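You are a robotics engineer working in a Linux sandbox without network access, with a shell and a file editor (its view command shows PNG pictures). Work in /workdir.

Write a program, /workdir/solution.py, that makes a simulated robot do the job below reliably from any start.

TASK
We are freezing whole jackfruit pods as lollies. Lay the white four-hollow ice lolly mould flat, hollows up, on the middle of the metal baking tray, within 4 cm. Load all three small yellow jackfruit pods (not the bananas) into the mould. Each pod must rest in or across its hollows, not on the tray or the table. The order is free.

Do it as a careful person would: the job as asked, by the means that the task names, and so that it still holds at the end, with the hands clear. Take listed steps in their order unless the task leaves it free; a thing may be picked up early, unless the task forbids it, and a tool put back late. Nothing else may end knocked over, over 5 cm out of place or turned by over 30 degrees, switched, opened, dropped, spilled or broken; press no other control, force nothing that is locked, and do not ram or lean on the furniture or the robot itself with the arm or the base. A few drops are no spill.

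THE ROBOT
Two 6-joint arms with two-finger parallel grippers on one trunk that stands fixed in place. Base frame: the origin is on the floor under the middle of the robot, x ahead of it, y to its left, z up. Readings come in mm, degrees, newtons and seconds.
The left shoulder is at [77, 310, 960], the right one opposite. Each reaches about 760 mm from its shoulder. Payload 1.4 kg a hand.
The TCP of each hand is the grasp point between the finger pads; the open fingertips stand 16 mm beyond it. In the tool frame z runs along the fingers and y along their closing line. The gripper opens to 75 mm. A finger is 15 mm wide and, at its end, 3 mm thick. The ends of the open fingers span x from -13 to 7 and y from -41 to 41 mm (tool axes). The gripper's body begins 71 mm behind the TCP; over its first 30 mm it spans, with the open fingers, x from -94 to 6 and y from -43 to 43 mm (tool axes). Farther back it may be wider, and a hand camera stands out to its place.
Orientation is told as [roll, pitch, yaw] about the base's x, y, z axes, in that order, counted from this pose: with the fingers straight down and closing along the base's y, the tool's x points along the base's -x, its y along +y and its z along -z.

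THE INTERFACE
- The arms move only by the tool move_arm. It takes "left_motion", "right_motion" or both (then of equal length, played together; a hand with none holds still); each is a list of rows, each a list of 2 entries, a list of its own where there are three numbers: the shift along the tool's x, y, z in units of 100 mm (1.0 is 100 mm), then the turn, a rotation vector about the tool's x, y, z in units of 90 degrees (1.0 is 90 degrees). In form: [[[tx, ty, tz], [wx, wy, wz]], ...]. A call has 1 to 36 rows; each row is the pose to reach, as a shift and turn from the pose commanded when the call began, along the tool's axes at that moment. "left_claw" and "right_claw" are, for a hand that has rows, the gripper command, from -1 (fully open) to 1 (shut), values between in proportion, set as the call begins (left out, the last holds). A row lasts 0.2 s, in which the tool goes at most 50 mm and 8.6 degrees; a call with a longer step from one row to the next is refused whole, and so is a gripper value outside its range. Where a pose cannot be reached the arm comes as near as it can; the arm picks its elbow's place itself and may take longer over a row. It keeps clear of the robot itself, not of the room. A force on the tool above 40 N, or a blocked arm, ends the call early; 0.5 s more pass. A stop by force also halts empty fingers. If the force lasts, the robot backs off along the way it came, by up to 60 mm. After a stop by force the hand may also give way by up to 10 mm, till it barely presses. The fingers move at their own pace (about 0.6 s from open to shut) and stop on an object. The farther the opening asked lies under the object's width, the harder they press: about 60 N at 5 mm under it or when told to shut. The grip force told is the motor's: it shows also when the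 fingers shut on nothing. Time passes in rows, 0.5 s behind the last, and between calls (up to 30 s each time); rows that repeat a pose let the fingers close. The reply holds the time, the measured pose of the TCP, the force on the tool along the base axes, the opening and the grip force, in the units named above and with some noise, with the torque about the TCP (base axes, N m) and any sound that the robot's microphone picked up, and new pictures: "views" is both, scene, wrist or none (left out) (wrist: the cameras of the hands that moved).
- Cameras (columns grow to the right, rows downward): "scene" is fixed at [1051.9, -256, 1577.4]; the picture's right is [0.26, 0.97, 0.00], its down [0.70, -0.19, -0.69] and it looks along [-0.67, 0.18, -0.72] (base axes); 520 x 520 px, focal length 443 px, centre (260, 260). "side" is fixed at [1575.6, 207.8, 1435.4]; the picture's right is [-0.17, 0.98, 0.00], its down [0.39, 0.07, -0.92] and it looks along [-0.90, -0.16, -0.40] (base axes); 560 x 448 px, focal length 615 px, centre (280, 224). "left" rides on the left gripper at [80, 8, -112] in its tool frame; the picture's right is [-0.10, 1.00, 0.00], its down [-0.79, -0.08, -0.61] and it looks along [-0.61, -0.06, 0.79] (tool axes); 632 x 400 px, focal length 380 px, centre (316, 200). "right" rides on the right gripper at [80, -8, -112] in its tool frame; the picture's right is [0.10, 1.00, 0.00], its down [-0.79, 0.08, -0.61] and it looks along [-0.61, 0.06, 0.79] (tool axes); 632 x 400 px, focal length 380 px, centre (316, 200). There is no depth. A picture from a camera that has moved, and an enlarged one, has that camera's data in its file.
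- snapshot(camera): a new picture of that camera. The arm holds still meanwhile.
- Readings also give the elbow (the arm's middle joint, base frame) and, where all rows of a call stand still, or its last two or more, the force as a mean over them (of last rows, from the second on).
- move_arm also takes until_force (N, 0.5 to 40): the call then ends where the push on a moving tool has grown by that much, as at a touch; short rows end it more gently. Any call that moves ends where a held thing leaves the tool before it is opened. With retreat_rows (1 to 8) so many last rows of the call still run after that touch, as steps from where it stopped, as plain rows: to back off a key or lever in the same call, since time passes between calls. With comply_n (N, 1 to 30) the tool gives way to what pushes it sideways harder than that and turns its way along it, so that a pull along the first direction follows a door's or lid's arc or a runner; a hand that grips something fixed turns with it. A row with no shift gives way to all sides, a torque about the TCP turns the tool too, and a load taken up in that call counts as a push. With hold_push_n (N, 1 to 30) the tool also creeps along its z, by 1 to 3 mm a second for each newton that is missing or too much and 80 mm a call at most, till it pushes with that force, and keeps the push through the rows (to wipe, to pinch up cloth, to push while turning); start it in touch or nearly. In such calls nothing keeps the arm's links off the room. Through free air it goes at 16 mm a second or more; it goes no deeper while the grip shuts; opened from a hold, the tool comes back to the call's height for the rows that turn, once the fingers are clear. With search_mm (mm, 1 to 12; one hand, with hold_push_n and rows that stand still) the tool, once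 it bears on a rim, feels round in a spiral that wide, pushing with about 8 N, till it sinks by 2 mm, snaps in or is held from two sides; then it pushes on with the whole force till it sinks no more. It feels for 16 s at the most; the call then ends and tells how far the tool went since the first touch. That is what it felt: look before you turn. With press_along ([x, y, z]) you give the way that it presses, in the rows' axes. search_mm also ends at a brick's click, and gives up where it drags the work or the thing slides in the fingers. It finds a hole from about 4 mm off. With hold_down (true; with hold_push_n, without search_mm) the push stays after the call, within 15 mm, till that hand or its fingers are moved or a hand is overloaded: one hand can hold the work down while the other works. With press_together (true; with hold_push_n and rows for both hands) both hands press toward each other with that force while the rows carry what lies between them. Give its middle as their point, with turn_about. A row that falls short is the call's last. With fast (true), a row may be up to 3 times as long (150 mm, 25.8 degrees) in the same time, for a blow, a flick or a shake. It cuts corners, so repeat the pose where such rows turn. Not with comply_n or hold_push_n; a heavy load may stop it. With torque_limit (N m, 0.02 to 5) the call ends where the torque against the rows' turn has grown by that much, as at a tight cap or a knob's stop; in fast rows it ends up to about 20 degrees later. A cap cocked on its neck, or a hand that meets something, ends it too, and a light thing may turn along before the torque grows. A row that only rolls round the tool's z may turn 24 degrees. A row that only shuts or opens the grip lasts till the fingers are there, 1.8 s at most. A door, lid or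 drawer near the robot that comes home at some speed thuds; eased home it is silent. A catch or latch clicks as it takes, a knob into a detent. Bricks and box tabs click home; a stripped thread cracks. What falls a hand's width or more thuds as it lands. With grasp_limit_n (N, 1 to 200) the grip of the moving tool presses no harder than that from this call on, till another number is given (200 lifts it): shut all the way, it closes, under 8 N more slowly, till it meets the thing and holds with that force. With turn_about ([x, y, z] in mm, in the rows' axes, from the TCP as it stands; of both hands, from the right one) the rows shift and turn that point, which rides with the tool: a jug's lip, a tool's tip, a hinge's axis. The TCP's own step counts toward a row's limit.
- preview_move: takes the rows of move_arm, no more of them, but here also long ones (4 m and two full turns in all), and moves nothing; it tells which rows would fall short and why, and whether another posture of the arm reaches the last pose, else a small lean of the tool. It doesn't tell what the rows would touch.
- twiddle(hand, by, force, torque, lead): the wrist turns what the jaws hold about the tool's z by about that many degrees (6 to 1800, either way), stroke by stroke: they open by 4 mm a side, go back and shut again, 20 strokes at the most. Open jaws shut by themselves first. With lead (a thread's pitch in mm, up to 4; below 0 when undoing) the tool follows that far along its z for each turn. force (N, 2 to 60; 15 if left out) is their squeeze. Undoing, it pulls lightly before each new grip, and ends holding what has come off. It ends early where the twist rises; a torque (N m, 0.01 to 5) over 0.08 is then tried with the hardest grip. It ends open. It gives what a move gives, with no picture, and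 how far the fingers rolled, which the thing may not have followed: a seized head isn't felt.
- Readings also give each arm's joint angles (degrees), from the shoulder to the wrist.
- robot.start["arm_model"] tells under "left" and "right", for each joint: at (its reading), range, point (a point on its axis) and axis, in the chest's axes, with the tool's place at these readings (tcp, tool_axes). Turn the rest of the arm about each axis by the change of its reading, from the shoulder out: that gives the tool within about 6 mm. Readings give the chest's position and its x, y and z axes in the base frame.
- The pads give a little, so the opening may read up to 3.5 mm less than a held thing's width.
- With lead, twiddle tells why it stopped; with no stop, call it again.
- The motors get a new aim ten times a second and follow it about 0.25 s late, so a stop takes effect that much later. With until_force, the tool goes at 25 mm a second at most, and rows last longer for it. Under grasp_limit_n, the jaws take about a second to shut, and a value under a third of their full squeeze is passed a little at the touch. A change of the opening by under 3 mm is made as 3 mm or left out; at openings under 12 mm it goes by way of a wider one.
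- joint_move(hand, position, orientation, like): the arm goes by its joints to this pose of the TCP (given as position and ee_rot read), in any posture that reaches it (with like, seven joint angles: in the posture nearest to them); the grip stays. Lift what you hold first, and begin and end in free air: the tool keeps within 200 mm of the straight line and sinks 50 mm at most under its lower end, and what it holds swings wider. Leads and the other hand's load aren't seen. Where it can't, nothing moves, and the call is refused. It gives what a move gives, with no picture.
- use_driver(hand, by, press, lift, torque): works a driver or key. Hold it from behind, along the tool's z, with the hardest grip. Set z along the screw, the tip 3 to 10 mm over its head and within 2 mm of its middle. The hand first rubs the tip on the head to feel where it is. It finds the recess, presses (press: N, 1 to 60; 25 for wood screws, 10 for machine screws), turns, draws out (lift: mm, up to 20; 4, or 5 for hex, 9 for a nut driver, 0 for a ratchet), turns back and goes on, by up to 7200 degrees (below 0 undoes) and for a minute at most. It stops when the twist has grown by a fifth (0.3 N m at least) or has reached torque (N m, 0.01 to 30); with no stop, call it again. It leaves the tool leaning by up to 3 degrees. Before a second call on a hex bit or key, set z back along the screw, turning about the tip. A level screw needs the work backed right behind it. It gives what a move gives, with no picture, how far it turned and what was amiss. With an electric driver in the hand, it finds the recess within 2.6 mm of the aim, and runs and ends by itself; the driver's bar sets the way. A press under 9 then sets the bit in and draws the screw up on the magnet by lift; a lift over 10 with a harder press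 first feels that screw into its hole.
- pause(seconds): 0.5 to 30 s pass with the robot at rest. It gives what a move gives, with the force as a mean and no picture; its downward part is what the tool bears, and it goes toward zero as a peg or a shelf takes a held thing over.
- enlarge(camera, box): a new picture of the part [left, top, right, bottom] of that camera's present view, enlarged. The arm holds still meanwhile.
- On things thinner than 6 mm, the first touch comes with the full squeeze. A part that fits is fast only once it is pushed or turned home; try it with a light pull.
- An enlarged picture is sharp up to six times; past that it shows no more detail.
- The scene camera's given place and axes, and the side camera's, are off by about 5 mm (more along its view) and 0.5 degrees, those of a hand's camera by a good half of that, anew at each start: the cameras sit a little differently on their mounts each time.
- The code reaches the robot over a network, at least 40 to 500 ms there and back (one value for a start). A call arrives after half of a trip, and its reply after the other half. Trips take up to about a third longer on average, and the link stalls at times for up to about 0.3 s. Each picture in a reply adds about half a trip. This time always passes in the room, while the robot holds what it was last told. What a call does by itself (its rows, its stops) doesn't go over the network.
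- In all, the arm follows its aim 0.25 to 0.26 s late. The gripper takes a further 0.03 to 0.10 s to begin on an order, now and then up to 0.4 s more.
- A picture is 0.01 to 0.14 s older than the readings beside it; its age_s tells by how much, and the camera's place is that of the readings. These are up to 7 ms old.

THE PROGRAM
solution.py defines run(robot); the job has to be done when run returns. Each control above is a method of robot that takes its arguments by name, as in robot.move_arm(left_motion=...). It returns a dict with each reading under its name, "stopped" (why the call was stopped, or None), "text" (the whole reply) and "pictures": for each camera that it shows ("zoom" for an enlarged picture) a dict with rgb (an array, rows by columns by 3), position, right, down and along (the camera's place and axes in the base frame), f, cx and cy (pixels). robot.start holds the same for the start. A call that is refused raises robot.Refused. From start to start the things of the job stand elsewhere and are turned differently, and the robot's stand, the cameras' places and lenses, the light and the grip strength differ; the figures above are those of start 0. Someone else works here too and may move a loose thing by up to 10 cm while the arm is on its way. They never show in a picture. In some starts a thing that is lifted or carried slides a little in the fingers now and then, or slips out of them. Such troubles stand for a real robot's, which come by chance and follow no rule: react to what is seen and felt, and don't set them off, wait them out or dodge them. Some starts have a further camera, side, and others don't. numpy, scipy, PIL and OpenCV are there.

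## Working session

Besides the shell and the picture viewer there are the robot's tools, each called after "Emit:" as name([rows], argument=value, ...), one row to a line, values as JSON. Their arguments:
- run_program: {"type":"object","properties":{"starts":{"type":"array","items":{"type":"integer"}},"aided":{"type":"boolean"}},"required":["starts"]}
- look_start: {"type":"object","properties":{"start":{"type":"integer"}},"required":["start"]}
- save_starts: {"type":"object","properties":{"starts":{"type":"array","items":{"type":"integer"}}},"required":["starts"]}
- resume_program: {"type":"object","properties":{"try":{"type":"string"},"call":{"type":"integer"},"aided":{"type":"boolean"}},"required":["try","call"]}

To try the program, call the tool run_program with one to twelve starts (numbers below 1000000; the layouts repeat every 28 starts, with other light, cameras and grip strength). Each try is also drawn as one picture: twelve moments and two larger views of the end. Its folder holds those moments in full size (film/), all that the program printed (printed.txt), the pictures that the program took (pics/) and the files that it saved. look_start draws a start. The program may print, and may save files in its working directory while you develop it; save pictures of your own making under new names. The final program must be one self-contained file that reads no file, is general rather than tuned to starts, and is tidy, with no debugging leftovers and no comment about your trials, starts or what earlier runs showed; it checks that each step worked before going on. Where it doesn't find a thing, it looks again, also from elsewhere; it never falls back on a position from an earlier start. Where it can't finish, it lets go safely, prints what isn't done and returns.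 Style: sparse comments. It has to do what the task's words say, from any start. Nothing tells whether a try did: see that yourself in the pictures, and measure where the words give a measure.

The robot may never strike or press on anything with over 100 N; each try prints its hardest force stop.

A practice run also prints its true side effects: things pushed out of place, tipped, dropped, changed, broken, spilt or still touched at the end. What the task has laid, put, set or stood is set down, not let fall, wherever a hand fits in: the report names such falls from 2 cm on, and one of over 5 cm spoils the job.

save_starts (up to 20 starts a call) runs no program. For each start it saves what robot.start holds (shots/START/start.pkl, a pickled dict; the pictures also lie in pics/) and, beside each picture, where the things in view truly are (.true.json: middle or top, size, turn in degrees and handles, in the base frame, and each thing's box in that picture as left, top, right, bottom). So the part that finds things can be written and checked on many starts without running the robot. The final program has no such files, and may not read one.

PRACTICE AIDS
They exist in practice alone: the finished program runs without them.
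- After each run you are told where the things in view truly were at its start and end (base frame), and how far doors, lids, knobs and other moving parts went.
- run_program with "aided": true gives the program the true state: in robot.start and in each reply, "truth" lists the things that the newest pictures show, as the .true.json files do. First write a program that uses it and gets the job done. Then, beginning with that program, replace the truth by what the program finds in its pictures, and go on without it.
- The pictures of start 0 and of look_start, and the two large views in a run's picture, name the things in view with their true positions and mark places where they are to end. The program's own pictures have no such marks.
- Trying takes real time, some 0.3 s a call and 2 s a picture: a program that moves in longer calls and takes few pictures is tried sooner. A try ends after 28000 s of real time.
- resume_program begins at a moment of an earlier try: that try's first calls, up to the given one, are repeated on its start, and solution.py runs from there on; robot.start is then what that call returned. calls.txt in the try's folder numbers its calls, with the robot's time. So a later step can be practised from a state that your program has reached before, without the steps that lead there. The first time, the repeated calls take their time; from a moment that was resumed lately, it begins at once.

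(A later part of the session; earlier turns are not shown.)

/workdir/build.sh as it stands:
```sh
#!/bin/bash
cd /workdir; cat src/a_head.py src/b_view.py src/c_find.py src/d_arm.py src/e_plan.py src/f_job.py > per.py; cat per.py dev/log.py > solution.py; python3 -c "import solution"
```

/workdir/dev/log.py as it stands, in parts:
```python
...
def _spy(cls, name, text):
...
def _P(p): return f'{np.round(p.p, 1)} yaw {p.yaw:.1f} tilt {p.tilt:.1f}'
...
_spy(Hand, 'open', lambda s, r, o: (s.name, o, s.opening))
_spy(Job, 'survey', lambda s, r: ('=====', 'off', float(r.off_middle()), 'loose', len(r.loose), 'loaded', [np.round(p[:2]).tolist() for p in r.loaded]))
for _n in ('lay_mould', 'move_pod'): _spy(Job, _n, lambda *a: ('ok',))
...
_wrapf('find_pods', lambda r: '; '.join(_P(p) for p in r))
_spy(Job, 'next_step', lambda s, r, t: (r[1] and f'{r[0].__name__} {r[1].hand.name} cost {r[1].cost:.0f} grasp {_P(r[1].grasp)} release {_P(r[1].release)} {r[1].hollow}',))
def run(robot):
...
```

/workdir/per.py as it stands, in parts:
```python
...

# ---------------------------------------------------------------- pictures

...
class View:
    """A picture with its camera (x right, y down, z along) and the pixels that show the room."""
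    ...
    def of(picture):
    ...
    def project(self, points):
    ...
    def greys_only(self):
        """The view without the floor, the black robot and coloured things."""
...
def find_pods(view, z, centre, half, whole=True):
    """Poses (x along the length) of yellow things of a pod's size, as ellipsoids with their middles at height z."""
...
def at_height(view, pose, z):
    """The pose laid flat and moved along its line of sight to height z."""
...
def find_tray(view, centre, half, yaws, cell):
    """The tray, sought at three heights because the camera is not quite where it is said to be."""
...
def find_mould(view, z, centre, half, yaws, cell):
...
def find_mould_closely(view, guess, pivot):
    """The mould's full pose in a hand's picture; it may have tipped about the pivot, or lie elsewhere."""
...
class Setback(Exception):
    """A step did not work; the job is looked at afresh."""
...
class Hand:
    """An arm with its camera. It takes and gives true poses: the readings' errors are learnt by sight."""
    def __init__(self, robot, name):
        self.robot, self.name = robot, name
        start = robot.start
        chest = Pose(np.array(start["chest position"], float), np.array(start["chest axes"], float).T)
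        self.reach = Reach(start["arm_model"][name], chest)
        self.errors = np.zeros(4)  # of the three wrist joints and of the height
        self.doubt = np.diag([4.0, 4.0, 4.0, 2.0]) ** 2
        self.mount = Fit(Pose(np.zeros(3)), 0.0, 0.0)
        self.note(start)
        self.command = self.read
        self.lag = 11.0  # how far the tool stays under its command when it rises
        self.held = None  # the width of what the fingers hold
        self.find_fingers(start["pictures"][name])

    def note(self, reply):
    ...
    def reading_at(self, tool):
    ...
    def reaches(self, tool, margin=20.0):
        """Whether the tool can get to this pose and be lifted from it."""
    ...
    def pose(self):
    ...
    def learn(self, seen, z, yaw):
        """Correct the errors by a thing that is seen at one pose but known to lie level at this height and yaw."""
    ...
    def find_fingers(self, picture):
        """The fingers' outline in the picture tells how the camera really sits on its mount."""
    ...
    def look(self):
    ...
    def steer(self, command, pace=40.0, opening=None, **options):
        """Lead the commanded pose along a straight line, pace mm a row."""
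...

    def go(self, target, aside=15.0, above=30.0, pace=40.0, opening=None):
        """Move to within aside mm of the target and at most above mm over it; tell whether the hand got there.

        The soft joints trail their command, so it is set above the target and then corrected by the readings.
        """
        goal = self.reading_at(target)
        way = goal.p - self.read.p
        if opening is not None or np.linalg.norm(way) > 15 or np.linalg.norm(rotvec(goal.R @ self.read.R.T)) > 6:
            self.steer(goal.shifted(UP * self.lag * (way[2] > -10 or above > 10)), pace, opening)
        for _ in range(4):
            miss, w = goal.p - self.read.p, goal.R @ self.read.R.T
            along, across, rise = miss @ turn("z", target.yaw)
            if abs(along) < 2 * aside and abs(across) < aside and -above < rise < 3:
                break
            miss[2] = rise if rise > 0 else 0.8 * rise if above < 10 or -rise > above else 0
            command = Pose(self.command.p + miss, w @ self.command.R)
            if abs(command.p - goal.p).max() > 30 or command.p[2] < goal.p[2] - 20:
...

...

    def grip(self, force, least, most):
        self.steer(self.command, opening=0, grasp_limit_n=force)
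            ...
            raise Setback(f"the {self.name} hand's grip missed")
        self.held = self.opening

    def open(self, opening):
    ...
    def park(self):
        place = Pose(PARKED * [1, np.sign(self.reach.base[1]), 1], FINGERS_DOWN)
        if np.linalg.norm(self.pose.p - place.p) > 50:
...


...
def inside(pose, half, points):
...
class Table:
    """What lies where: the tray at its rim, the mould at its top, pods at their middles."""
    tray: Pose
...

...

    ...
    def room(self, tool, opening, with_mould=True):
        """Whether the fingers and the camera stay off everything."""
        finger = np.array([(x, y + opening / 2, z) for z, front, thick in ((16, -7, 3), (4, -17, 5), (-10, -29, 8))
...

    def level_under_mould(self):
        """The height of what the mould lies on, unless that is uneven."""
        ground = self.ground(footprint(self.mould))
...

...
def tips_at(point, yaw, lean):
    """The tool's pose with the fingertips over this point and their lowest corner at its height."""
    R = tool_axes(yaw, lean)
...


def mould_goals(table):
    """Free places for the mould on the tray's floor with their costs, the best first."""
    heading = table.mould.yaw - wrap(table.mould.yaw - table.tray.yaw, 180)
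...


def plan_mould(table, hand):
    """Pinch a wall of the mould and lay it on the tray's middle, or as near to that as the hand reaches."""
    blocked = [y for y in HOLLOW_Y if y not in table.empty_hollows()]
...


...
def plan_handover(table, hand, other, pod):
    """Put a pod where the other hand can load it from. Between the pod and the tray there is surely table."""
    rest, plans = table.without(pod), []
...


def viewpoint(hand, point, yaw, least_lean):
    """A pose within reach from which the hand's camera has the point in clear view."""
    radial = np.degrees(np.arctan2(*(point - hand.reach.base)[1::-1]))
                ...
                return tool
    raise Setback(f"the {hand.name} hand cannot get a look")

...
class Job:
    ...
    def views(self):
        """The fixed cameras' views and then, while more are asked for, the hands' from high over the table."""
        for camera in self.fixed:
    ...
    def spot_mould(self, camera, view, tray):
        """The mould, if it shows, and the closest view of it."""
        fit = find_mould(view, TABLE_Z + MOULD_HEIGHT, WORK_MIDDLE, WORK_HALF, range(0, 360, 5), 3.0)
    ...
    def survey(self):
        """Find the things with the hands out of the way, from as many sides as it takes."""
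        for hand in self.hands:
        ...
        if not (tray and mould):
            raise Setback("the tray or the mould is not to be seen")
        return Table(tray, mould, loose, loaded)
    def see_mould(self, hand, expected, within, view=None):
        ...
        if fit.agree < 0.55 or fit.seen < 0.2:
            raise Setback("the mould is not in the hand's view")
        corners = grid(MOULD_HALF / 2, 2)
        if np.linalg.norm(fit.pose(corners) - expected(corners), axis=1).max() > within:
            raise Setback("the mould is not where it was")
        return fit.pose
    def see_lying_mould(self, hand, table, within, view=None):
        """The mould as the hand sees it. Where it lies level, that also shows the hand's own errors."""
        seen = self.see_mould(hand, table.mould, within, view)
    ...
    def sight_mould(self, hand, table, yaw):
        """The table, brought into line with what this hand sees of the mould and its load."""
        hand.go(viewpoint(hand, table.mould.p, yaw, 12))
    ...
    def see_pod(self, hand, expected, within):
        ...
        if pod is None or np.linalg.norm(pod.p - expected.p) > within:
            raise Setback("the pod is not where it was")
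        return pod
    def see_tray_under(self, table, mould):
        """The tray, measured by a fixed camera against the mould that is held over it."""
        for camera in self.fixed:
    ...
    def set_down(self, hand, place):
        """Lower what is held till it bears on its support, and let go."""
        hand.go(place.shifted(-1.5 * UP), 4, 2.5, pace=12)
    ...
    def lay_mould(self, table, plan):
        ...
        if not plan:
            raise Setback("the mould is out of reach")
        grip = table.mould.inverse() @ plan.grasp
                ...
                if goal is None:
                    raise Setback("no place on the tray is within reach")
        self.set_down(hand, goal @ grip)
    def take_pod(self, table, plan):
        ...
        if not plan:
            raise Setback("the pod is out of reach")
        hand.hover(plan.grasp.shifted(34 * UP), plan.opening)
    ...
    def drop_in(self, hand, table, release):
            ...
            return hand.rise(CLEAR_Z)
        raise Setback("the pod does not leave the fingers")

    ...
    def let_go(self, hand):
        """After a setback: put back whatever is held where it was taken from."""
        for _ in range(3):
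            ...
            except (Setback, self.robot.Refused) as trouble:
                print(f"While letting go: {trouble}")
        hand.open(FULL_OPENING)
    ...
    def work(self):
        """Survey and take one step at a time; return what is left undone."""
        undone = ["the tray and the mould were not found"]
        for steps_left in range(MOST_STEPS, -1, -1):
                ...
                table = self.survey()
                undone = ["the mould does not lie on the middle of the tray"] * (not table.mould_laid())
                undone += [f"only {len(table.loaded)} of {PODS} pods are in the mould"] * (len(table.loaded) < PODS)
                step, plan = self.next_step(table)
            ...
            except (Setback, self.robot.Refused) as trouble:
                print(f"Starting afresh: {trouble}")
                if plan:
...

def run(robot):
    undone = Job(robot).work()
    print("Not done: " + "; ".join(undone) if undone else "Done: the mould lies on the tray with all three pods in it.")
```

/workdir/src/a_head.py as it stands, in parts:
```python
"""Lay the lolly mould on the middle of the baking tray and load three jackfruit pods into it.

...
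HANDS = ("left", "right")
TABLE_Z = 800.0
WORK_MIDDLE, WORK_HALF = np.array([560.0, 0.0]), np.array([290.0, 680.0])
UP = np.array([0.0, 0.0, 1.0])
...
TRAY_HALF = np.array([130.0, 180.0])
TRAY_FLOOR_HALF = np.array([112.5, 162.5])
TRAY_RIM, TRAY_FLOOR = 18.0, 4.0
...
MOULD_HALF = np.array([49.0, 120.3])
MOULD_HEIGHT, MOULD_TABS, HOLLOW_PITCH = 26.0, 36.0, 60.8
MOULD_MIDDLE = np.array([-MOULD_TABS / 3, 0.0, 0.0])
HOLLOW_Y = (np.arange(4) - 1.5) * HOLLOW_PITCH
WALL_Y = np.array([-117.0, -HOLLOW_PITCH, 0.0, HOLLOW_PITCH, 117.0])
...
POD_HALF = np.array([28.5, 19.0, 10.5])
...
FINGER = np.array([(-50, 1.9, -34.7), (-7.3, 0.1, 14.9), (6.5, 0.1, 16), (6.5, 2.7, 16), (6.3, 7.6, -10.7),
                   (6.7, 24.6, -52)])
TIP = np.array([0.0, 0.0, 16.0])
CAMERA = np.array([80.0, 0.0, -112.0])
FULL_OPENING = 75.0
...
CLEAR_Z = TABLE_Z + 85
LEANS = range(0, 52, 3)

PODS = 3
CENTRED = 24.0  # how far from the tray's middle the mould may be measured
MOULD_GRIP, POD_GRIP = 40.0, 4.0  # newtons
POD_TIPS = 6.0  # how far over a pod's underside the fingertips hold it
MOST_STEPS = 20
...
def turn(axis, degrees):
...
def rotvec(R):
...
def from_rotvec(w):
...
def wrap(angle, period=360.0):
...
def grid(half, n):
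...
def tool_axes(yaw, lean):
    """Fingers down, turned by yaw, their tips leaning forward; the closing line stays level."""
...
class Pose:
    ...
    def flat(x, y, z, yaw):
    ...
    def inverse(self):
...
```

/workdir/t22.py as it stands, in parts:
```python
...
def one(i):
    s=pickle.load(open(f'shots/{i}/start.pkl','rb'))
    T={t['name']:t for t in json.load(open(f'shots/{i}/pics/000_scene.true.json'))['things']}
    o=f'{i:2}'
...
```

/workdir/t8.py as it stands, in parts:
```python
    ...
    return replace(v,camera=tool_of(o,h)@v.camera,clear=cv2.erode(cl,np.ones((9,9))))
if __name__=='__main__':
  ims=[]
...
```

View /workdir/m.png

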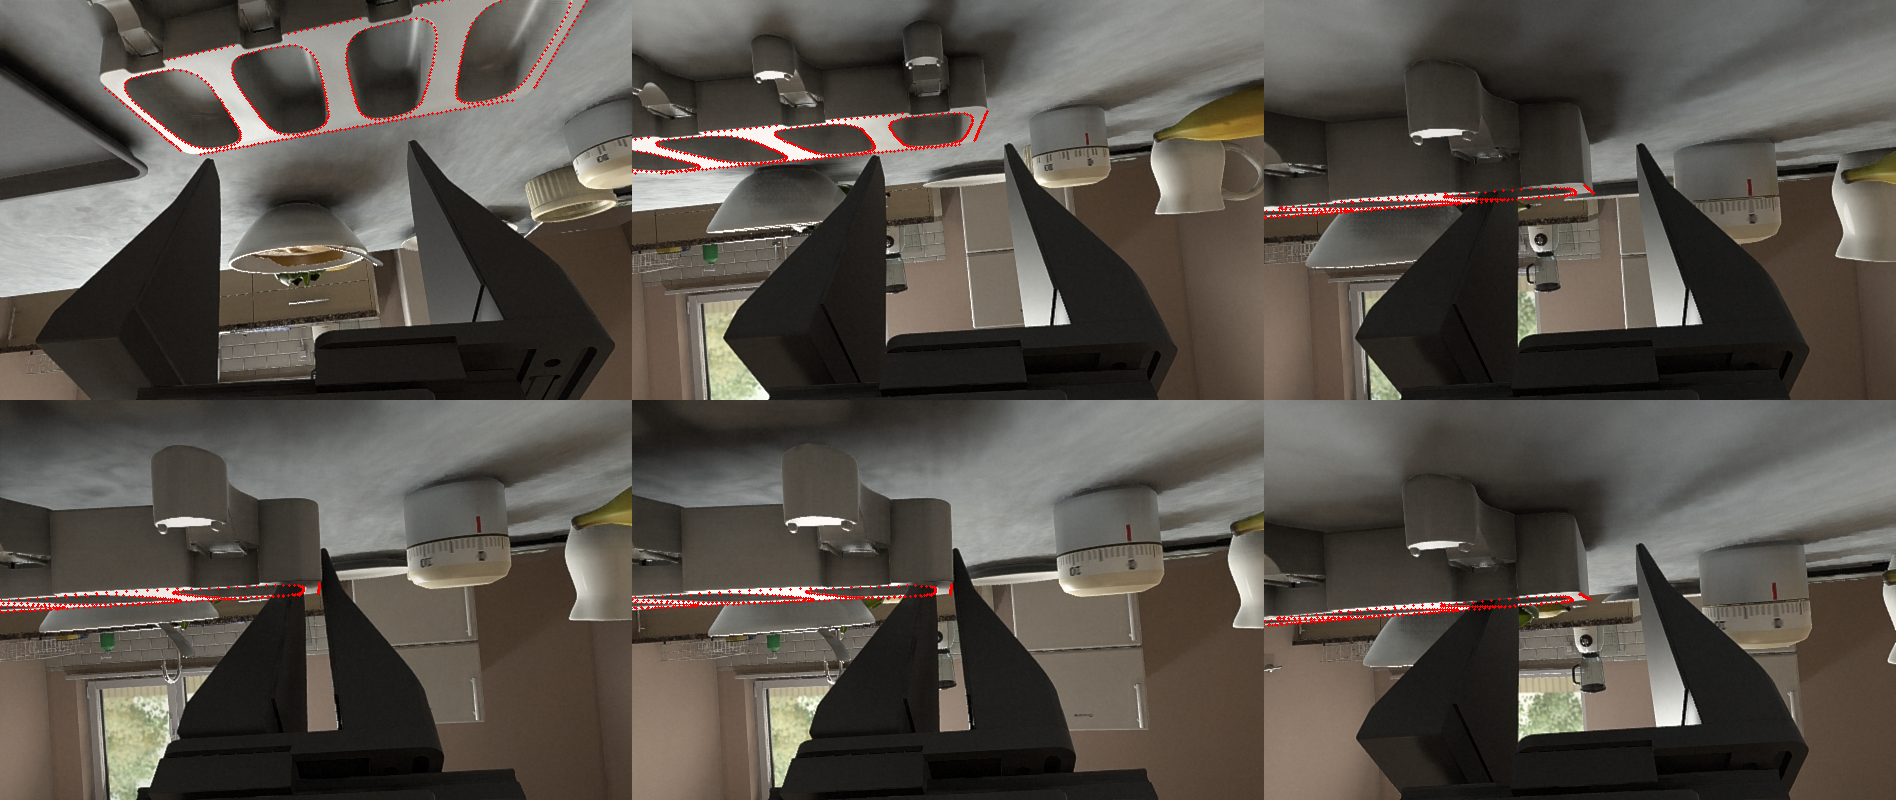

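```bash
cd /workdir; python3 - <<'E'
a=open('src/a_head.py').read()
a=a.replace('MOULD_MIDDLE = np.array([-MOULD_TABS / 3, 0.0, 0.0])\n','MOULD_MIDDLES = np.array([[0.0, 0.0, 0.0], [-49.0, 0.0, 0.0]])  # with or without its tabs, the middle is between\n')
a=a.replace('CENTRED = 24.0  # how far from the tray\'s middle the mould may be measured','CENTRED = 34.0  # how far from the tray\'s middle the mould\'s may be measured')
a=a.replace('POD_TIPS = 6.0','POD_TIPS = 7.0')
open('src/a_head.py','w').write(a)

d=open('src/d_arm.py').read()
old=d[d.index('    def go(self'):d.index('    def grip(')]
new='''    def go(self, target, aside=15.0, above=30.0, pace=40.0, opening=None, lag=None):
        """Move to within aside mm of the target and at most above mm over it; tell whether the hand got there.

        The soft joints trail their command, so it is set lag mm above the target and then corrected by the readings.
        """
        goal = self.reading_at(target)
        way = goal.p - self.read.p
        if lag is None:
            lag = self.rising_lag * (way[2] > -10 or above > 10)
        if opening is not None or np.linalg.norm(way) > 15 or np.linalg.norm(rotvec(goal.R @ self.read.R.T)) > 6:
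            self.steer(goal.shifted(lag * UP), pace, opening)
        for _ in range(4):
            miss, w = goal.p - self.read.p, goal.R @ self.read.R.T
            along, across, rise = miss @ turn("z", target.yaw)
            if abs(along) < 1.5 * aside and abs(across) < aside and -above < rise < 3:
                break
            miss[2] = rise if rise > 0 else 0.8 * rise if above < 10 or -rise > above else 0
            command = Pose(self.command.p + miss, w @ self.command.R)
            if abs(command.p - goal.p).max() > 30 or command.p[2] < goal.p[2] - 20:
                break
            self.steer(command)
        if way[2] > 15:
            self.rising_lag = np.clip(self.command.p[2] - self.read.p[2], 6, 25)
        miss = goal.p - self.read.p
        return np.hypot(*miss[:2]) < 2 * aside + 4 and -above - 3 < miss[2] < 8

    def must_go(self, target, *limits, **options):
        if not self.go(target, *limits, **options):
            raise Setback(f"the {self.name} hand did not get to its place")

    def hover(self, target, opening=None):
        self.must_go(target, 4, 15, opening=opening)

    def carry(self, target, height):
        """Lift, then go to over the target in short stages that keep close to height(place)."""
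        self.must_go(Pose(np.r_[self.pose.p[:2], height(self.pose.p)], self.pose.R), 8, pace=15)
        start = self.pose
        stages = int(np.linalg.norm((target.p - start.p)[:2]) / STAGE) + 1
        w = rotvec(target.R @ start.R.T)
        for share in np.arange(1, stages + 1) / stages:
            place = start.p + share * (target.p - start.p)
            self.must_go(Pose(np.r_[place[:2], height(place)], from_rotvec(share * w) @ start.R), 8,
                         lag=self.command.p[2] - self.read.p[2])

'''
d=d.replace(old,new).replace('self.lag = 11.0  # how far the tool stays under its command when it rises','self.rising_lag = 11.0  # how far the tool stays under its command when it rises')
d=d.replace("        self.held = None  # the width of what the fingers hold\n","        self.held = None  # the width of what the fingers hold\n        self.taken_at = None\n")
d=d.replace("        self.held = self.opening\n","        self.held, self.taken_at = self.opening, self.pose\n")
open('src/d_arm.py','w').write(d)
a=open('src/a_head.py').read()
a=a.replace('LEANS = range(0, 52, 3)\n','LEANS = range(0, 52, 3)\nSTAGE = 36.0\n')
open('src/a_head.py','w').write(a)
E
cat > src/e_plan.py <<'E'


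# ---------------------------------------------------------------- planning

MOULD_BOX = Pose(np.array([-MOULD_TABS / 2, 0.0, 0.0])), MOULD_HALF + [MOULD_TABS / 2, 0]


def footprint(mould):
    return (mould @ MOULD_BOX[0])(grid(MOULD_BOX[1], 9))


def beyond(pose, half, points, radius=0.0):
    """How far the points lie outside a box with rounded corners, seen from above; below 0 they are inside."""
    d = abs(pose.inverse()(points)[..., :2]) - half + radius
    return np.linalg.norm(np.maximum(d, 0), axis=-1) + np.minimum(d.max(-1), 0) - radius


@dataclass
class Table:
    """What lies where: the tray at its rim, the mould at its top, pods at their middles."""
    tray: Pose
    mould: Pose
    loose: list
    loaded: list  # in the mould's frame

    def shifted(self, by):
        loose = [pod.shifted(by) for pod in self.loose]
        return Table(self.tray.shifted(by), self.mould.shifted(by), loose, self.loaded)

    def without(self, pod):
        return replace(self, loose=[other for other in self.loose if other is not pod])

    def ground(self, points, margin=0.0):
        tray = np.interp(beyond(self.tray, TRAY_FLOOR_HALF, points) + margin, (0, 11), (TRAY_FLOOR, TRAY_RIM))
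        return TABLE_Z + tray * (beyond(self.tray, TRAY_HALF, points, 20) < margin)

    def height(self, points, margin, with_mould=True):
        """The highest thing within margin of each point."""
        z, pods = self.ground(points, margin), list(self.loose)
        if with_mould:
            z = np.maximum(z, self.mould.p[2] * (beyond(self.mould @ MOULD_BOX[0], MOULD_BOX[1], points) < margin))
            pods += [(self.mould @ pod).shifted(15 * UP) for pod in self.loaded
                     if abs(pod.p[1] - HOLLOW_Y).min() > 15 or abs(wrap(pod.yaw, 180)) > 45]
        for pod in pods:
            z = np.maximum(z, (pod.p[2] + POD_HALF[2]) * (beyond(pod, POD_HALF[:2], points, POD_HALF[1]) < margin))
        return z

    def room(self, tool, opening, with_mould=True, margin=3.0):
        """Whether the fingers and the camera stay off everything."""
        finger = np.array([(x, y + opening / 2, z) for z, front, thick in ((16, -7, 3), (4, -17, 5), (-10, -29, 8))
                           for x in (front, 6.5) for y in (0, thick)])
        points = np.r_[tool(np.r_[finger, finger * [1, -1, 1]]), tool(CAMERA) + grid((20, 20), 3) - 22 * UP]
        return (points[:, 2] > self.height(points, margin, with_mould)).all()

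    def level_under_mould(self):
        """The height of what the mould lies on, unless that is uneven."""
        ground = self.ground(footprint(self.mould), -4)
        return ground[0] if np.ptp(ground) == 0 else None

    def off_middle(self):
        return np.linalg.norm((self.mould(MOULD_MIDDLES) - self.tray.p)[:, :2], axis=1).max()

    def mould_laid(self):
        return self.off_middle() < CENTRED and self.level_under_mould() is not None

    def gap(self):
        """The narrowest gap between the mould and a loose pod."""
        ends = np.array([-1, 1])[:, None] * [POD_HALF[0] - POD_HALF[1], 0, 0]
        gaps = [beyond(self.mould @ MOULD_BOX[0], MOULD_BOX[1], pod(ends)).min() for pod in self.loose]
        return min(gaps, default=np.inf) - POD_HALF[1]

    def misfit(self):
        """What speaks against the mould's place: it is off the middle, or leaves no room to take a pod."""
        if self.level_under_mould() != TABLE_Z + TRAY_FLOOR:
            return np.inf
        off = np.linalg.norm((self.mould(MOULD_MIDDLES.mean(0)) - self.tray.p)[:2])
        return (3 * off if self.off_middle() < CENTRED - 3 else 80 + 0.2 * off) + 5 * max(0, 22 - self.gap())

    def empty_hollows(self):
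        return [y for y in HOLLOW_Y if all(abs(pod.p[1] - y) > 42 for pod in self.loaded)]


@dataclass
class Plan:
    cost: float
    hand: Hand
    thing: Pose
    grasp: Pose
    opening: float
    release: Pose
    hollow: bool = False  # the release is over a hollow of the mould


def cheapest(plans):
    return min(filter(None, plans), key=lambda plan: plan.cost, default=None)


def lean_cost(lean):
    """Leaning gives reach, but the hand's camera sees less and less."""
    return lean + 3 * max(0, lean - 36)


def tips_at(point, yaw, lean):
    """The tool's pose with the fingertips over this point and their lowest corner at its height."""
    R = tool_axes(yaw, lean)
    return Pose(point - R @ TIP + UP * FINGER[2, 0] * np.sin(np.radians(lean)), R)


def mould_goals(table):
    """Free places for the mould on the tray's floor with their costs, the best first."""
    heading = table.mould.yaw - wrap(table.mould.yaw - table.tray.yaw, 180)
    offsets = (-42, -33, -24, -18, -12, -8, -4, 0, 4, 8, 12, 18, 24, 33, 42)
    goals = []
    for dx, dy, twist in product(offsets, offsets, (0, -6, 6)):
        goal = Pose.flat(*table.tray([dx, dy, 0])[:2], TABLE_Z + TRAY_FLOOR + MOULD_HEIGHT, heading + twist)
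        goal = goal @ Pose(-MOULD_MIDDLES.mean(0))
        laid = replace(table, mould=goal)
        if table.ground(footprint(goal), 7).max() == TABLE_Z + TRAY_FLOOR and laid.gap() > 4:
            goals.append((laid.misfit() + 2 * abs(twist), goal))
    return sorted(goals, key=lambda goal: goal[0])


def plan_mould(table, hand):
    """Pinch a wall of the mould and lay it on the tray's middle, or as near to that as the hand reaches."""
    blocked = [y for y in HOLLOW_Y if y not in table.empty_hollows()]
    misfit = table.misfit()
    goals = [(cost, goal) for cost, goal in mould_goals(table) if cost < misfit - 15]
    plan = None
    for lean, wall, yaw in product(LEANS, WALL_Y, (0, 180)):
        grip = tips_at(np.array([-15.0, wall, -16.0]), yaw, lean)
        grasp, effort = table.mould @ grip, lean_cost(max(lean, 12)) + wall ** 2 / 450 + 0.1 * abs(lean - 12)
        if any(abs(wall - y) < 40 for y in blocked) or not (hand.reaches(grasp) and table.room(grasp, 48, False)):
            continue
        for cost, goal in goals:
            if plan and cost + effort >= plan.cost:
                break
            if hand.reaches(goal @ grip) and table.room(goal @ grip, 30, False):
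                plan = Plan(cost + effort, hand, table.mould, grasp, 48, goal @ grip)
    return plan


def pod_grasps(table, hand, pod):
    """Ways to take a pod by its sides or by its ends; one where the fingers may graze something costs more."""
    for twist, flip, lean in product((0, -18, 18, 90, -72, 72), (0, 180), LEANS):
        grasp = tips_at(pod.p + UP * (POD_TIPS - POD_HALF[2]), pod.yaw + twist + flip, lean)
        by_ends = abs(twist) > 45
        openings = (FULL_OPENING, 68) if by_ends else (62, 55, 48)
        for (cramp, margin), opening in product(((0, 3), (35, 0), (90, -4), (160, -8)), openings):
            if hand.reaches(grasp) and table.room(grasp, opening, margin=margin):
                cost = 0.5 * lean_cost(lean) + abs(wrap(twist, 90)) + 50 * by_ends + 2 * (openings[0] - opening)
                yield cost + cramp, by_ends, lean, grasp, opening
                break


def pod_releases(table, hand, pod, spot):
    """Ways to put a pod on the spot, or else into or across an empty hollow that lies before the loaded ones."""
    if spot:
        goals = [(0, spot.shifted(UP * (POD_TIPS - POD_HALF[2])))]
    else:
        goals, side = [], table.mould.inverse()(pod.p)[1]
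        for y in table.empty_hollows():
            passed = sum((other.p[1] - y) * (other.p[1] - side) < 0 for other in table.loaded)
            cost = 10 * (abs(y) > HOLLOW_PITCH) + 30 * passed
            goals += [(cost + abs(skew), table.mould @ Pose.flat(-10 if skew else -5, y, -3.5, skew))
                      for skew in (0, -12, 12)]
            goals.append((cost + 60, table.mould @ Pose.flat(-10, y, 3, 90)))
    for (cost, goal), twist, lean in product(goals, (0, 90, 180, 270), LEANS):
        release, by_ends = tips_at(goal.p, goal.yaw + twist, lean), twist % 180 == 90
        if hand.reaches(release) and table.room(release, 72 if by_ends else 48, with_mould=bool(spot)):
            yield cost + lean_cost(lean), by_ends, lean, release


def plan_pod(table, hand, pod, spot=None):
    rest = table.without(pod)
    grasps = list(pod_grasps(rest, hand, pod))
    releases = list(pod_releases(rest, hand, pod, spot)) if grasps else []
    distance = 0.25 * np.linalg.norm(pod.p - table.mould.p)
    plans = [Plan(distance + a[0] + b[0] + 0.4 * abs(a[2] - b[2]), hand, pod, a[3], a[4], b[3], not spot)
             for a, b in product(grasps, releases) if a[1] == b[1] and abs(a[2] - b[2]) <= 18]
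    for plan in sorted(plans, key=lambda plan: plan.cost):
        halfway = from_rotvec(rotvec(plan.release.R @ plan.grasp.R.T) / 2) @ plan.grasp.R
        if hand.reaches(Pose((plan.grasp.p + plan.release.p) / 2, halfway), 0):
            return plan
    return None


def plan_handover(table, hand, other, pod):
    """Put a pod where the other hand can load it from. Between the pod and the tray there is surely table."""
    rest, plans = table.without(pod), []
    for share, twist in product(np.arange(0, 1, 0.15), (0, -30, 30)):
        x, y, _ = pod.p + share * (table.tray.p - pod.p)
        spot = Pose.flat(x, y, 0, np.degrees(np.arctan2(y - other.reach.base[1], x - other.reach.base[0])) + twist)
        under = rest.height(spot(grid(POD_HALF, 5)), 12)
        if np.ptp(under) == 0 and under[0] <= TABLE_Z + TRAY_FLOOR:
            spot.p[2] = under[0] + POD_HALF[2]
            second = plan_pod(replace(rest, loose=rest.loose + [spot]), other, spot)
            first = second and plan_pod(table, hand, pod, spot)
            plans.append(first and replace(first, cost=first.cost + 2 * second.cost))
    return cheapest(plans)


def viewpoint(hand, point, yaw, least_lean):
    """A pose within reach from which the hand's camera has the point in clear view."""
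    radial = np.degrees(np.arctan2(*(point - hand.reach.base)[1::-1]))
    for heading, distance in ((yaw, 220), (radial, 220), (radial, 320)):
        for lean in range(least_lean, 43, 6):
            R = tool_axes(heading, lean)
            place = point - R @ (CAMERA + distance * np.array([-0.485, 0, 0.875]))
            tool = Pose(np.r_[place[:2], max(place[2], CLEAR_Z)], R)
            if hand.reaches(tool, 8):
                return tool
    raise Setback(f"the {hand.name} hand cannot get a look")
E
cat > src/f_job.py <<'E'


# ---------------------------------------------------------------- the job

def sort_pods(view, pods, tray, mould):
    """Split the pods of a view into the loose ones and those in the mould."""
    loose, loaded = [], []
    for pod in pods:
        in_mould = mould.inverse() @ at_height(view, pod, mould.p[2] - 6)
        if abs(in_mould.p[0]) < 38 and abs(in_mould.p[1]) < 110:
            loaded.append(in_mould)
        else:
            on_tray = beyond(tray, TRAY_HALF, pod.p) < 0
            loose.append(at_height(view, pod, TABLE_Z + TRAY_FLOOR * on_tray + POD_HALF[2]))
    return loose, loaded


class Job:
    def __init__(self, robot):
        self.robot = robot
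        self.hands = [Hand(robot, name) for name in HANDS]
        pictures = robot.start["pictures"]
        self.fixed = {name: View.of(pictures[name]) for name in sorted(pictures) if name not in HANDS}
        self.tried = []

    # ---- looking

    def enlarged(self, camera, points):
        view = self.fixed[camera]
        size = np.array(view.rgb.shape[1::-1])
        pixels = view.project(points)
        low = np.clip(pixels.min(0), 0, size - 60)
        box = np.r_[low, np.clip(pixels.max(0), low + 60, size)].astype(int).tolist()
        return View.of(self.robot.enlarge(camera=camera, box=box)["pictures"]["zoom"])

    def views(self):
        """The fixed cameras' views and then, while more are asked for, the hands' from high over the table."""
        for camera in self.fixed:
            yield camera, View.of(self.robot.snapshot(camera=camera)["pictures"][camera])
        for hand in self.hands:
            for y, lean in product((360, 120), (3, 16, 30)):
                hand.go(Pose(np.array([370.0, y * hand.side, 1020.0]), tool_axes(0, lean)))
                yield hand.name, hand.look()
            hand.park()

    def spot_tray(self, camera, view):
        fit = find_tray(view.greys_only(), WORK_MIDDLE, WORK_HALF, range(-90, 90, 3), 3.0)
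        close = self.enlarged(camera, fit.pose(grid(TRAY_HALF + 80, 2))) if camera in self.fixed else view
        fit = find_tray(close, fit.pose.p, 80, fit.pose.yaw + np.arange(-8, 9, 2), 2.0)
        return fit.pose if fit.agree > 0.45 and fit.seen > 0.45 else None

    def spot_mould(self, camera, view, tray):
        """The mould, if it shows, and the closest view of it."""
        fit = find_mould(view, TABLE_Z + MOULD_HEIGHT, WORK_MIDDLE, WORK_HALF, range(0, 360, 5), 3.0)
        z = TABLE_Z + MOULD_HEIGHT + TRAY_FLOOR * bool(tray and beyond(tray, TRAY_HALF, fit.pose.p) < 0)
        if camera in self.fixed:
            close = self.enlarged(camera, fit.pose(grid(MOULD_HALF + 75, 2)))
            fit = find_mould(close, z, fit.pose.p, 70, fit.pose.yaw + np.r_[-6:7:3, 174:187:3], 2.0)
            found = fit.agree > 0.45 and fit.seen > 0.35
        else:
            close, fit = view, find_mould_closely(view, at_height(view, fit.pose, z), view.camera.p)
            found = fit.agree > 0.7 and fit.seen > 0.6
        return at_height(close, fit.pose, z) if found else None, close

    def survey(self):
        """Find the things with the hands out of the way, from as many sides as it takes."""
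        for hand in self.hands:
            hand.park()
        tray, mould, paired, loose, loaded, unsorted = None, None, False, [], [], []
        for camera, view in self.views():
            own_tray = None if paired else self.spot_tray(camera, view)
            own_mould, close = self.spot_mould(camera, view, own_tray or tray)
            if own_tray and own_mould:
                tray, mould, paired = own_tray, own_mould, True
            tray, mould = tray or own_tray, mould or own_mould
            unsorted.append((view, close, own_mould))
            while tray and mould and unsorted:
                view, close, own_mould = unsorted.pop(0)
                pods = find_pods(view, TABLE_Z + POD_HALF[2], WORK_MIDDLE, WORK_HALF)
                loose = loose or sort_pods(view, pods, tray, own_mould or mould)[0]
                if own_mould:
                    pods = find_pods(close, own_mould.p[2] - 6, own_mould.p, 160)
                    loaded = max(loaded, sort_pods(close, pods, tray, own_mould)[1], key=len)
            if paired and (loose or len(loaded) >= PODS):
                break
        for hand in self.hands:
            hand.park()
        if not (tray and mould):
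            raise Setback("the tray or the mould is not to be seen")
        return Table(tray, mould, loose, loaded)

    def see_mould(self, hand, expected, within, view=None):
        fit = find_mould_closely(view or hand.look(), expected, hand.pose.p)
        if fit.agree < 0.55 or fit.seen < 0.2:
            raise Setback("the mould is not in the hand's view")
        corners = grid(MOULD_HALF / 2, 2)
        if np.linalg.norm(fit.pose(corners) - expected(corners), axis=1).max() > within:
            raise Setback("the mould is not where it was")
        return fit.pose

    def see_lying_mould(self, hand, table, within, view=None):
        """The mould as the hand sees it. Where it lies level, that also shows the hand's own errors."""
        seen = self.see_mould(hand, table.mould, within, view)
        relative, level = hand.pose.inverse() @ seen, table.level_under_mould()
        if level is not None:
            hand.learn(seen, level + MOULD_HEIGHT, table.mould.yaw)
        return hand.pose @ relative

    def sight_mould(self, hand, table, yaw):
        """The table, brought into line with what this hand sees of the mould and its load."""
        hand.go(viewpoint(hand, table.mould.p, yaw, 12))
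        picture = self.robot.snapshot(camera=hand.name)["pictures"][hand.name]
        hand.find_fingers(picture)
        mould = self.see_lying_mould(hand, table, 55, hand.view(picture))
        table = replace(table.shifted((mould.p - table.mould.p) * [1, 1, 0]), mould=mould)
        view = hand.view(picture)
        _, loaded = sort_pods(view, find_pods(view, mould.p[2] - 6, mould.p, 160, False), table.tray, mould)
        return replace(table, loaded=max(loaded, table.loaded, key=len))

    def see_pods(self, hand, expected, within):
        """The pod that is expected, and its neighbours."""
        pods = find_pods(hand.look(), expected.p[2], expected.p, 120, False)
        pods.sort(key=lambda pod: np.linalg.norm(pod.p - expected.p))
        if not pods or np.linalg.norm(pods[0].p - expected.p) > within:
            raise Setback("the pod is not where it was")
        return pods

    def see_tray_under(self, table, mould):
        """The tray, measured by a fixed camera against the mould that is held over it."""
        for camera in self.fixed:
            view = self.enlarged(camera, table.tray(grid(TRAY_HALF + 110, 2))).greys_only()
            tray = find_tray(view, table.tray.p, 120, table.tray.yaw + np.arange(-20, 21, 2), 2.0)
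            held = find_mould(view, mould.p[2], mould.p, 46, mould.yaw + np.arange(-6, 7, 3), 2.0)
            if min(tray.agree, held.agree) > 0.45 and min(tray.seen, held.seen) > 0.35:
                return tray.pose.shifted(mould.p - held.pose.p)
        return table.tray

    # ---- handling

    def set_down(self, hand, place):
        """Lower what is held till it bears on its support, and let go."""
        hand.go(place.shifted(-UP), 3, 3.5, pace=12)
        hand.open(hand.held + 14)
        hand.rise(CLEAR_Z)

    def take_mould(self, table, plan):
        """Pinch the mould and lift it; return the table, the mould's goal and the hand's pose in the mould's frame."""
        hand = plan.hand
        table = self.sight_mould(hand, table, plan.grasp.yaw)
        plan = plan_mould(table, hand)
        if not plan:
            raise Setback("the mould is out of reach")
        grip = table.mould.inverse() @ plan.grasp
        hand.hover(plan.grasp.shifted(32 * UP), plan.opening)
        mould = self.see_lying_mould(hand, table, 15)
        hand.hover((mould @ grip).shifted(32 * UP))
        hand.must_go(mould @ grip, 2, 2.5, pace=12)
        mould = self.see_mould(hand, mould, 10)
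        hand.grip(MOULD_GRIP, 3, 28)
        goal, grip = plan.release @ grip.inverse(), mould.inverse() @ hand.pose
        hand.must_go(hand.pose.shifted(max(CARRIED_MOULD - mould.p[2], 20) * UP), 8, pace=15)
        return table, goal, self.see_mould(hand, hand.pose @ grip.inverse(), 30).inverse() @ hand.pose

    def carry_mould(self, hand, goal, grip):
        """Carry the mould level to over the goal, and see how it sits in the fingers then."""
        mould = hand.pose @ grip.inverse()
        level = Pose.flat(*mould.p[:2], CARRIED_MOULD, mould.yaw) @ grip
        hand.steer(Pose(hand.command.p, level.R @ hand.pose.R.T @ hand.command.R))
        hand.carry(goal @ grip, lambda place: level.p[2])
        return self.see_mould(hand, hand.pose @ grip.inverse(), 40).inverse() @ hand.pose

    def lay_mould(self, table, plan):
        hand = plan.hand
        table, goal, grip = self.take_mould(table, plan)
        grip = self.carry_mould(hand, goal, grip)
        mould = hand.pose @ grip.inverse()
        table = replace(table, tray=self.see_tray_under(table, mould), mould=mould)
        goal = next((goal for _, goal in mould_goals(table) if hand.reaches(goal @ grip, 10)), None)
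        if goal is None:
            raise Setback("no place on the tray is within reach")
        self.set_down(hand, goal @ self.carry_mould(hand, goal, grip))

    def take_pod(self, table, plan):
        """Grip the pod; return the table without it, the plan and how far the pod hangs under the TCP."""
        hand, pod = plan.hand, plan.thing
        hand.go(viewpoint(hand, pod.p, plan.grasp.yaw, 0))
        seen, *others = self.see_pods(hand, pod, 60)
        near = [other for other in others if np.linalg.norm(other.p - seen.p) < 70]
        far = [other for other in table.loose if np.linalg.norm(other.p - pod.p) > 70]
        table = replace(table, loose=[seen] + near + far)
        other_hand = self.hands[1 - self.hands.index(hand)]
        plan = plan_pod(table, hand, seen) if plan.hollow else plan_handover(table, hand, other_hand, seen)
        if not plan:
            raise Setback("the pod is out of reach")
        hand.hover(plan.grasp.shifted(34 * UP), plan.opening)
        pod = self.see_pods(hand, seen, 15)[0]
        grasp = plan.grasp.shifted(pod.p - seen.p)
        hand.hover(grasp.shifted(34 * UP))
        hand.go(grasp, 2, 2.5, pace=12)
        if hand.pose.p[2] > grasp.p[2] + 13:
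            raise Setback("the fingers do not get down beside the pod")
        self.see_pods(hand, pod, 18)
        hand.grip(POD_GRIP, 18, plan.opening - 3)
        return table.without(seen), plan, hand.pose.p[2] - pod.p[2] + POD_HALF[2]

    def drop_in(self, hand, table, release):
        """Let the pod go inside the hollow. Fingers that bear on its walls are eased off before they rise."""
        for extra in (0, 6):
            hand.hover(release.shifted(22 * UP))
            mould = self.see_lying_mould(hand, table, 20)
            release, table = mould @ table.mould.inverse() @ release, replace(table, mould=mould)
            hand.hover(release.shifted(22 * UP))
            hand.go(release.shifted(extra * UP), 2, 2, pace=10)
            self.see_mould(hand, mould, 15)
            width = hand.held
            hand.open(width + 9)
            if hand.opening < width + 7:
                hand.open(width - 8)
                if hand.opening > width - 5:
                    hand.held = hand.opening
                    continue
            hand.rise(CLEAR_Z)
            return
        raise Setback("the pod does not leave the fingers")

    def move_pod(self, table, plan):
        hand = plan.hand
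        if plan.hollow:
            pod = table.loose.index(plan.thing)
            table = self.sight_mould(hand, table, plan.release.yaw)
            plan = replace(plan, thing=table.loose[pod])
        table, plan, hang = self.take_pod(table, plan)
        hand.carry(plan.release, lambda place: table.height(place, POD_HALF[0] + STAGE) + CLEARANCE + hang)
        if plan.hollow:
            self.drop_in(hand, table, plan.release)
        else:
            self.set_down(hand, plan.release)

    def let_go(self, hand):
        """After a setback: put back whatever is held where it was taken from."""
        for _ in range(3):
            try:
                if hand.held:
                    hand.carry(hand.taken_at, lambda place: hand.taken_at.p[2] + 40)
                    self.set_down(hand, hand.taken_at)
                hand.park()
                return
            except (Setback, self.robot.Refused) as trouble:
                print(f"While letting go: {trouble}")
        hand.open(FULL_OPENING)

    # ---- deciding

    def choose(self, plans):
        """The cheapest plan, counting against it how often that hand has tried that place before."""
        return cheapest(replace(plan, cost=plan.cost + 40 * sum(
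            old.hand is plan.hand and np.linalg.norm(old.thing.p - plan.thing.p) < 25 for old in self.tried))
            for plan in plans if plan)

    def next_step(self, table):
        """The mould comes first, unless it has been tried in vain again and again."""
        mould_plan = None
        if not table.mould_laid() or table.gap() < 14:
            mould_plan = self.choose(plan_mould(table, hand) for hand in self.hands)
        if mould_plan and sum(np.linalg.norm(old.thing.p - table.mould.p) < 25 for old in self.tried[-4:]) < 4:
            return mould_plan
        pods = table.loose if len(table.loaded) < PODS else []
        return (self.choose(plan_pod(table, hand, pod) for hand, pod in product(self.hands, pods))
                or self.choose(plan_handover(table, *hands, pod)
                               for hands, pod in product((self.hands, self.hands[::-1]), pods))
                or mould_plan)

    def work(self):
        """Survey and take one step at a time; return what is left undone."""
        undone = ["the tray and the mould were not found"]
        for steps_left in range(MOST_STEPS, -1, -1):
            try:
                table = self.survey()
                undone = ["the mould does not lie on the middle of the tray"] * (not table.mould_laid())
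                undone += [f"only {len(table.loaded)} of {PODS} pods are in the mould"] * (len(table.loaded) < PODS)
                plan = undone and steps_left and self.next_step(table)
                if not plan:
                    break
                self.tried.append(plan)
                if plan.thing is table.mould:
                    self.lay_mould(table, plan)
                else:
                    self.move_pod(table, plan)
            except (Setback, self.robot.Refused) as trouble:
                print(f"Starting afresh: {trouble}")
                for hand in self.hands:
                    self.let_go(hand)
        return undone


def run(robot):
    undone = Job(robot).work()
    print("Not done: " + "; ".join(undone) if undone else "Done: the mould is on the tray with all three pods in it.")
E
python3 - <<'E'
a=open('/workdir/src/a_head.py').read()
a=a.replace('STAGE = 36.0\n','STAGE, CLEARANCE = 36.0, 12.0  # of a carried thing\'s way\nCARRIED_MOULD = TABLE_Z + TRAY_RIM + CLEARANCE + 2 + MOULD_HEIGHT\n')
open('/workdir/src/a_head.py','w').write(a)
d=open('/workdir/src/d_arm.py').read()
d=d.replace("        self.errors = np.zeros(4)","        self.side = np.sign(self.reach.base[1])\n        self.errors = np.zeros(4)").replace("PARKED * [1, np.sign(self.reach.base[1]), 1]","PARKED * [1, self.side, 1]")
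open('/workdir/src/d_arm.py','w').write(d)
l=open('/workdir/dev/log.py').read()
l=l.replace("[np.round(p[:2]).tolist() for p in r.loaded]","[np.round([*p.p[:2], wrap(p.yaw, 180)]).tolist() for p in r.loaded], 'rel', (r.mould([-18, 0, 0]) - r.tray.p)[:2]")
l=l[:l.index("_spy(Job, 'next_step'")]+"""_spy(Job, 'next_step', lambda s, r, t: (r and f'{"MOULD" if r.thing is t.mould else "POD"} {r.hand.name} cost {r.cost:.0f} grasp {_P(r.grasp)} o{r.opening} release {_P(r.release)} {r.hollow}',))\n"""+l[l.index("def run(robot):"):]
open('/workdir/dev/log.py','w').write(l)
E
./build.sh; cat > t15.py <<'E'
import pickle,json,time,sys,numpy as np
from per import *
class FR: pass
def truth(i): return json.load(open(f'shots/{i}/pics/000_scene.true.json'))['things']
def P(p): return f'{np.round(p.p)} y{p.yaw:.0f} l{p.tilt:.0f}'
def play(J,tb):
    J.tried=[]
    for k in range(9):
        if tb.mould_laid() and len(tb.loaded)==3: break
        t0=time.time(); p=J.next_step(tb)
        if not p: break
        J.tried.append(p)
        if p.thing is tb.mould:
            g=tb.mould.inverse()@p.grasp; tb=replace(tb,mould=p.release@g.inverse()); print(f'   M {p.hand.name:5} wall {g.p[1]:.0f} lean {g.tilt:.0f} off {(tb.mould(MOULD_MIDDLES.mean(0))-tb.tray.p)[:2].round()} yaw {tb.mould.yaw:.0f} cost {p.cost:.0f} {time.time()-t0:.1f}s')
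        else:
            print(f'   P {p.hand.name:5} {P(p.grasp)} o{p.opening} -> {P(p.release)} {p.hollow} cost {p.cost:.0f} {time.time()-t0:.1f}s'); tb=tb.without(p.thing)
            q=Pose.flat(*p.release(TIP)[:2],810.5,p.thing.yaw+p.release.yaw-p.grasp.yaw)
            if p.hollow: q.p[2]=tb.mould.p[2]-6; tb.loaded=tb.loaded+[tb.mould.inverse()@q]
            else: tb.loose=tb.loose+[q]
    if len(tb.loaded)<3 or not tb.mould_laid(): print('   FAIL')
def job(i):
    r=FR(); r.start=pickle.load(open(f'shots/{i}/start.pkl','rb')); return Job(r)
if __name__=='__main__':
  seen=set()
  for i in range(28):
    TT=truth(i); T={t['name']:t for t in TT}; x,y=T['baking tray']['centre'][:2]
    if (x,y) in seen: continue
    seen.add((x,y)); print(i,x,y)
    play(job(i),Table(Pose.flat(x,y,818,0),Pose.flat(x+39,y+350,826,0),[Pose.flat(*t['centre'],t['yaw']-8) for t in TT if t['name']=='jackfruit pod'],[]))
E
python3 t15.py
```

```text
0 530.0 -100.0
   M left  wall 61 lean 36 off [0. 0.] yaw -0 cost 47 0.7s
   P right [ 439. -337.  822.] y-8 l0 o62 -> [ 545. -130.  844.] y-0 l18 True cost 91 1.1s
   P right [ 459. -430.  824.] y-8 l0 o62 -> [ 545. -191.  844.] y-0 l15 True cost 117 0.7s
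   P right [417. 152. 823.] y82 l33 o62 -> [543. -70. 844.] y-0 l24 True cost 118 0.3s
1 530.0 50.0
   M left  wall 0 lean 24 off [0. 0.] yaw -0 cost 25 0.4s
   P left  [418. 313. 823.] y-98 l6 o62 -> [543.  80. 844.] y-0 l24 True cost 108 1.1s
   P right [ 437. -187.  823.] y-8 l9 o62 -> [542. -41. 844.] y-0 l27 True cost 115 0.6s
   P right [ 454. -279.  825.] y-8 l18 o62 -> [540.  20. 843.] y-0 l36 True cost 168 0.3s
2 580.0 -50.0
   M left  wall 61 lean 39 off [ 0. -0.] yaw -0 cost 59 0.5s
   P right [ 485. -286.  824.] y-8 l15 o62 -> [591. -80. 843.] y-0 l33 True cost 114 1.0s
   P right [ 507. -380.  824.] y-8 l9 o62 -> [ 592. -141.  844.] y-0 l27 True cost 135 0.6s
   P left  [469. 216. 824.] y-98 l18 o62 -> [590.  41. 843.] y-0 l36 True cost 136 0.3s
3 480.0 50.0
   M left  wall 0 lean 12 off [0. 0.] yaw -0 cost 12 0.4s
   P left  [368. 311. 822.] y-98 l0 o62 -> [496.  80. 844.] y-0 l12 True cost 91 1.1s
   P right [ 389. -187.  822.] y-8 l0 o62 -> [495. -41. 844.] y-0 l18 True cost 101 0.7s
   P right [ 407. -280.  824.] y-8 l9 o62 -> [492.  20. 844.] y-0 l27 True cost 155 0.2s
4 580.0 -100.0
   M left  wall 117 lean 36 off [-4.  0.] yaw -0 cost 81 0.7s
   P right [ 487. -337.  823.] y-8 l9 o62 -> [ 588. -130.  844.] y-0 l27 True cost 104 1.0s
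   P right [ 507. -430.  824.] y-8 l6 o62 -> [ 589. -191.  844.] y-0 l24 True cost 130 0.6s
   P right [467. 150. 823.] y82 l42 o62 -> [587. -70. 843.] y-0 l33 True cost 140 0.3s
5 530.0 -50.0
   M left  wall 61 lean 27 off [ 0. -0.] yaw -0 cost 37 0.5s
   P right [ 437. -287.  823.] y-8 l6 o62 -> [543. -80. 844.] y-0 l24 True cost 100 1.0s
   P right [ 459. -380.  824.] y-8 l0 o62 -> [ 545. -141.  844.] y-0 l18 True cost 121 0.6s
   P left  [418. 213. 823.] y-98 l9 o62 -> [542.  41. 844.] y-0 l27 True cost 123 0.3s
6 630.0 -150.0
   M left  wall 117 lean 42 off [-42.  24.] yaw -0 cost 183 0.7s
   M right wall 0 lean 36 off [0. 0.] yaw -0 cost 38 0.4s
   P right [ 534. -386.  824.] y-8 l18 o62 -> [ 640. -180.  843.] y-0 l36 True cost 118 1.0s
   P right [ 554. -479.  825.] y-8 l18 o62 -> [ 641. -241.  843.] y-0 l33 True cost 144 0.6s
   P right [516. 100. 822.] y82 l45 o62 -> [ 639. -120.  843.] y-0 l39 True cost 160 0.3s
7 480.0 -100.0
   M left  wall 61 lean 27 off [ 0. -0.] yaw -0 cost 37 0.7s
   P right [ 389. -337.  822.] y-8 l0 o62 -> [ 498. -130.  843.] y-0 l6 True cost 75 1.2s
   P right [ 409. -430.  824.] y-8 l0 o62 -> [ 499. -191.  843.] y-0 l3 True cost 100 0.7s
   P right [367. 154. 824.] y82 l27 o62 -> [496. -70. 844.] y-0 l12 True cost 105 0.3s
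9 530.0 0.0
   M left  wall 61 lean 21 off [ 0. -0.] yaw -0 cost 30 0.5s
   P right [ 437. -237.  823.] y-8 l9 o62 -> [542. -30. 844.] y-0 l27 True cost 105 1.1s
   P left  [418. 263. 823.] y-98 l9 o62 -> [542.  30. 844.] y-0 l27 True cost 113 0.6s
   P right [ 458. -330.  824.] y-8 l3 o62 -> [544. -91. 844.] y-0 l21 True cost 126 0.3s
17 530.0 -150.0
   M left  wall 117 lean 36 off [0. 0.] yaw -0 cost 69 1.1s
   P right [ 439. -387.  822.] y-8 l0 o62 -> [ 545. -180.  844.] y-0 l15 True cost 87 1.1s
   P right [417. 105. 824.] y82 l24 o62 -> [ 545. -120.  844.] y-0 l18 True cost 106 0.7s
   P right [ 459. -480.  824.] y-8 l0 o62 -> [ 546. -241.  844.] y-0 l12 True cost 113 0.3s
19 630.0 0.0
   M left  wall 61 lean 42 off [ 0. -0.] yaw -0 cost 71 0.5s
   P right [ 533. -236.  824.] y-8 l21 o62 -> [635. -93. 843.] y12 l39 True cost 154 0.9s
   P left  [519. 267. 824.] y-98 l21 o62 -> [635.  93. 843.] y-12 l39 True cost 162 0.5s
   P right [ 552. -329.  825.] y-8 l27 o62 -> [633. -33. 842.] y12 l45 True cost 221 0.3s
20 480.0 -50.0
   M left  wall 61 lean 18 off [ 0. -0.] yaw -0 cost 27 0.6s
   P right [ 389. -287.  822.] y-8 l0 o62 -> [496. -80. 844.] y-0 l12 True cost 83 1.1s
   P right [ 409. -380.  824.] y-8 l0 o62 -> [ 498. -141.  843.] y-0 l6 True cost 104 0.7s
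   P left  [368. 211. 822.] y-98 l0 o62 -> [495.  41. 844.] y-0 l18 True cost 109 0.3s
22 580.0 -150.0
   M left  wall 117 lean 45 off [0. 0.] yaw -0 cost 106 0.9s
   P right [ 487. -387.  823.] y-8 l6 o62 -> [ 593. -180.  844.] y-0 l24 True cost 100 1.0s
   P right [467. 102. 823.] y82 l33 o62 -> [ 592. -120.  844.] y-0 l30 True cost 122 0.6s
   P right [ 507. -480.  824.] y-8 l9 o62 -> [ 593. -241.  844.] y-0 l24 True cost 131 0.3s
26 480.0 0.0
   M left  wall 61 lean 12 off [0. 0.] yaw -0 cost 20 0.5s
   P right [ 389. -237.  822.] y-8 l0 o62 -> [495. -30. 844.] y-0 l18 True cost 91 1.2s
   P left  [368. 261. 822.] y-98 l0 o62 -> [495.  30. 844.] y-0 l18 True cost 99 0.6s
   P right [ 409. -330.  824.] y-8 l0 o62 -> [496. -91. 844.] y-0 l12 True cost 113 0.3s
```

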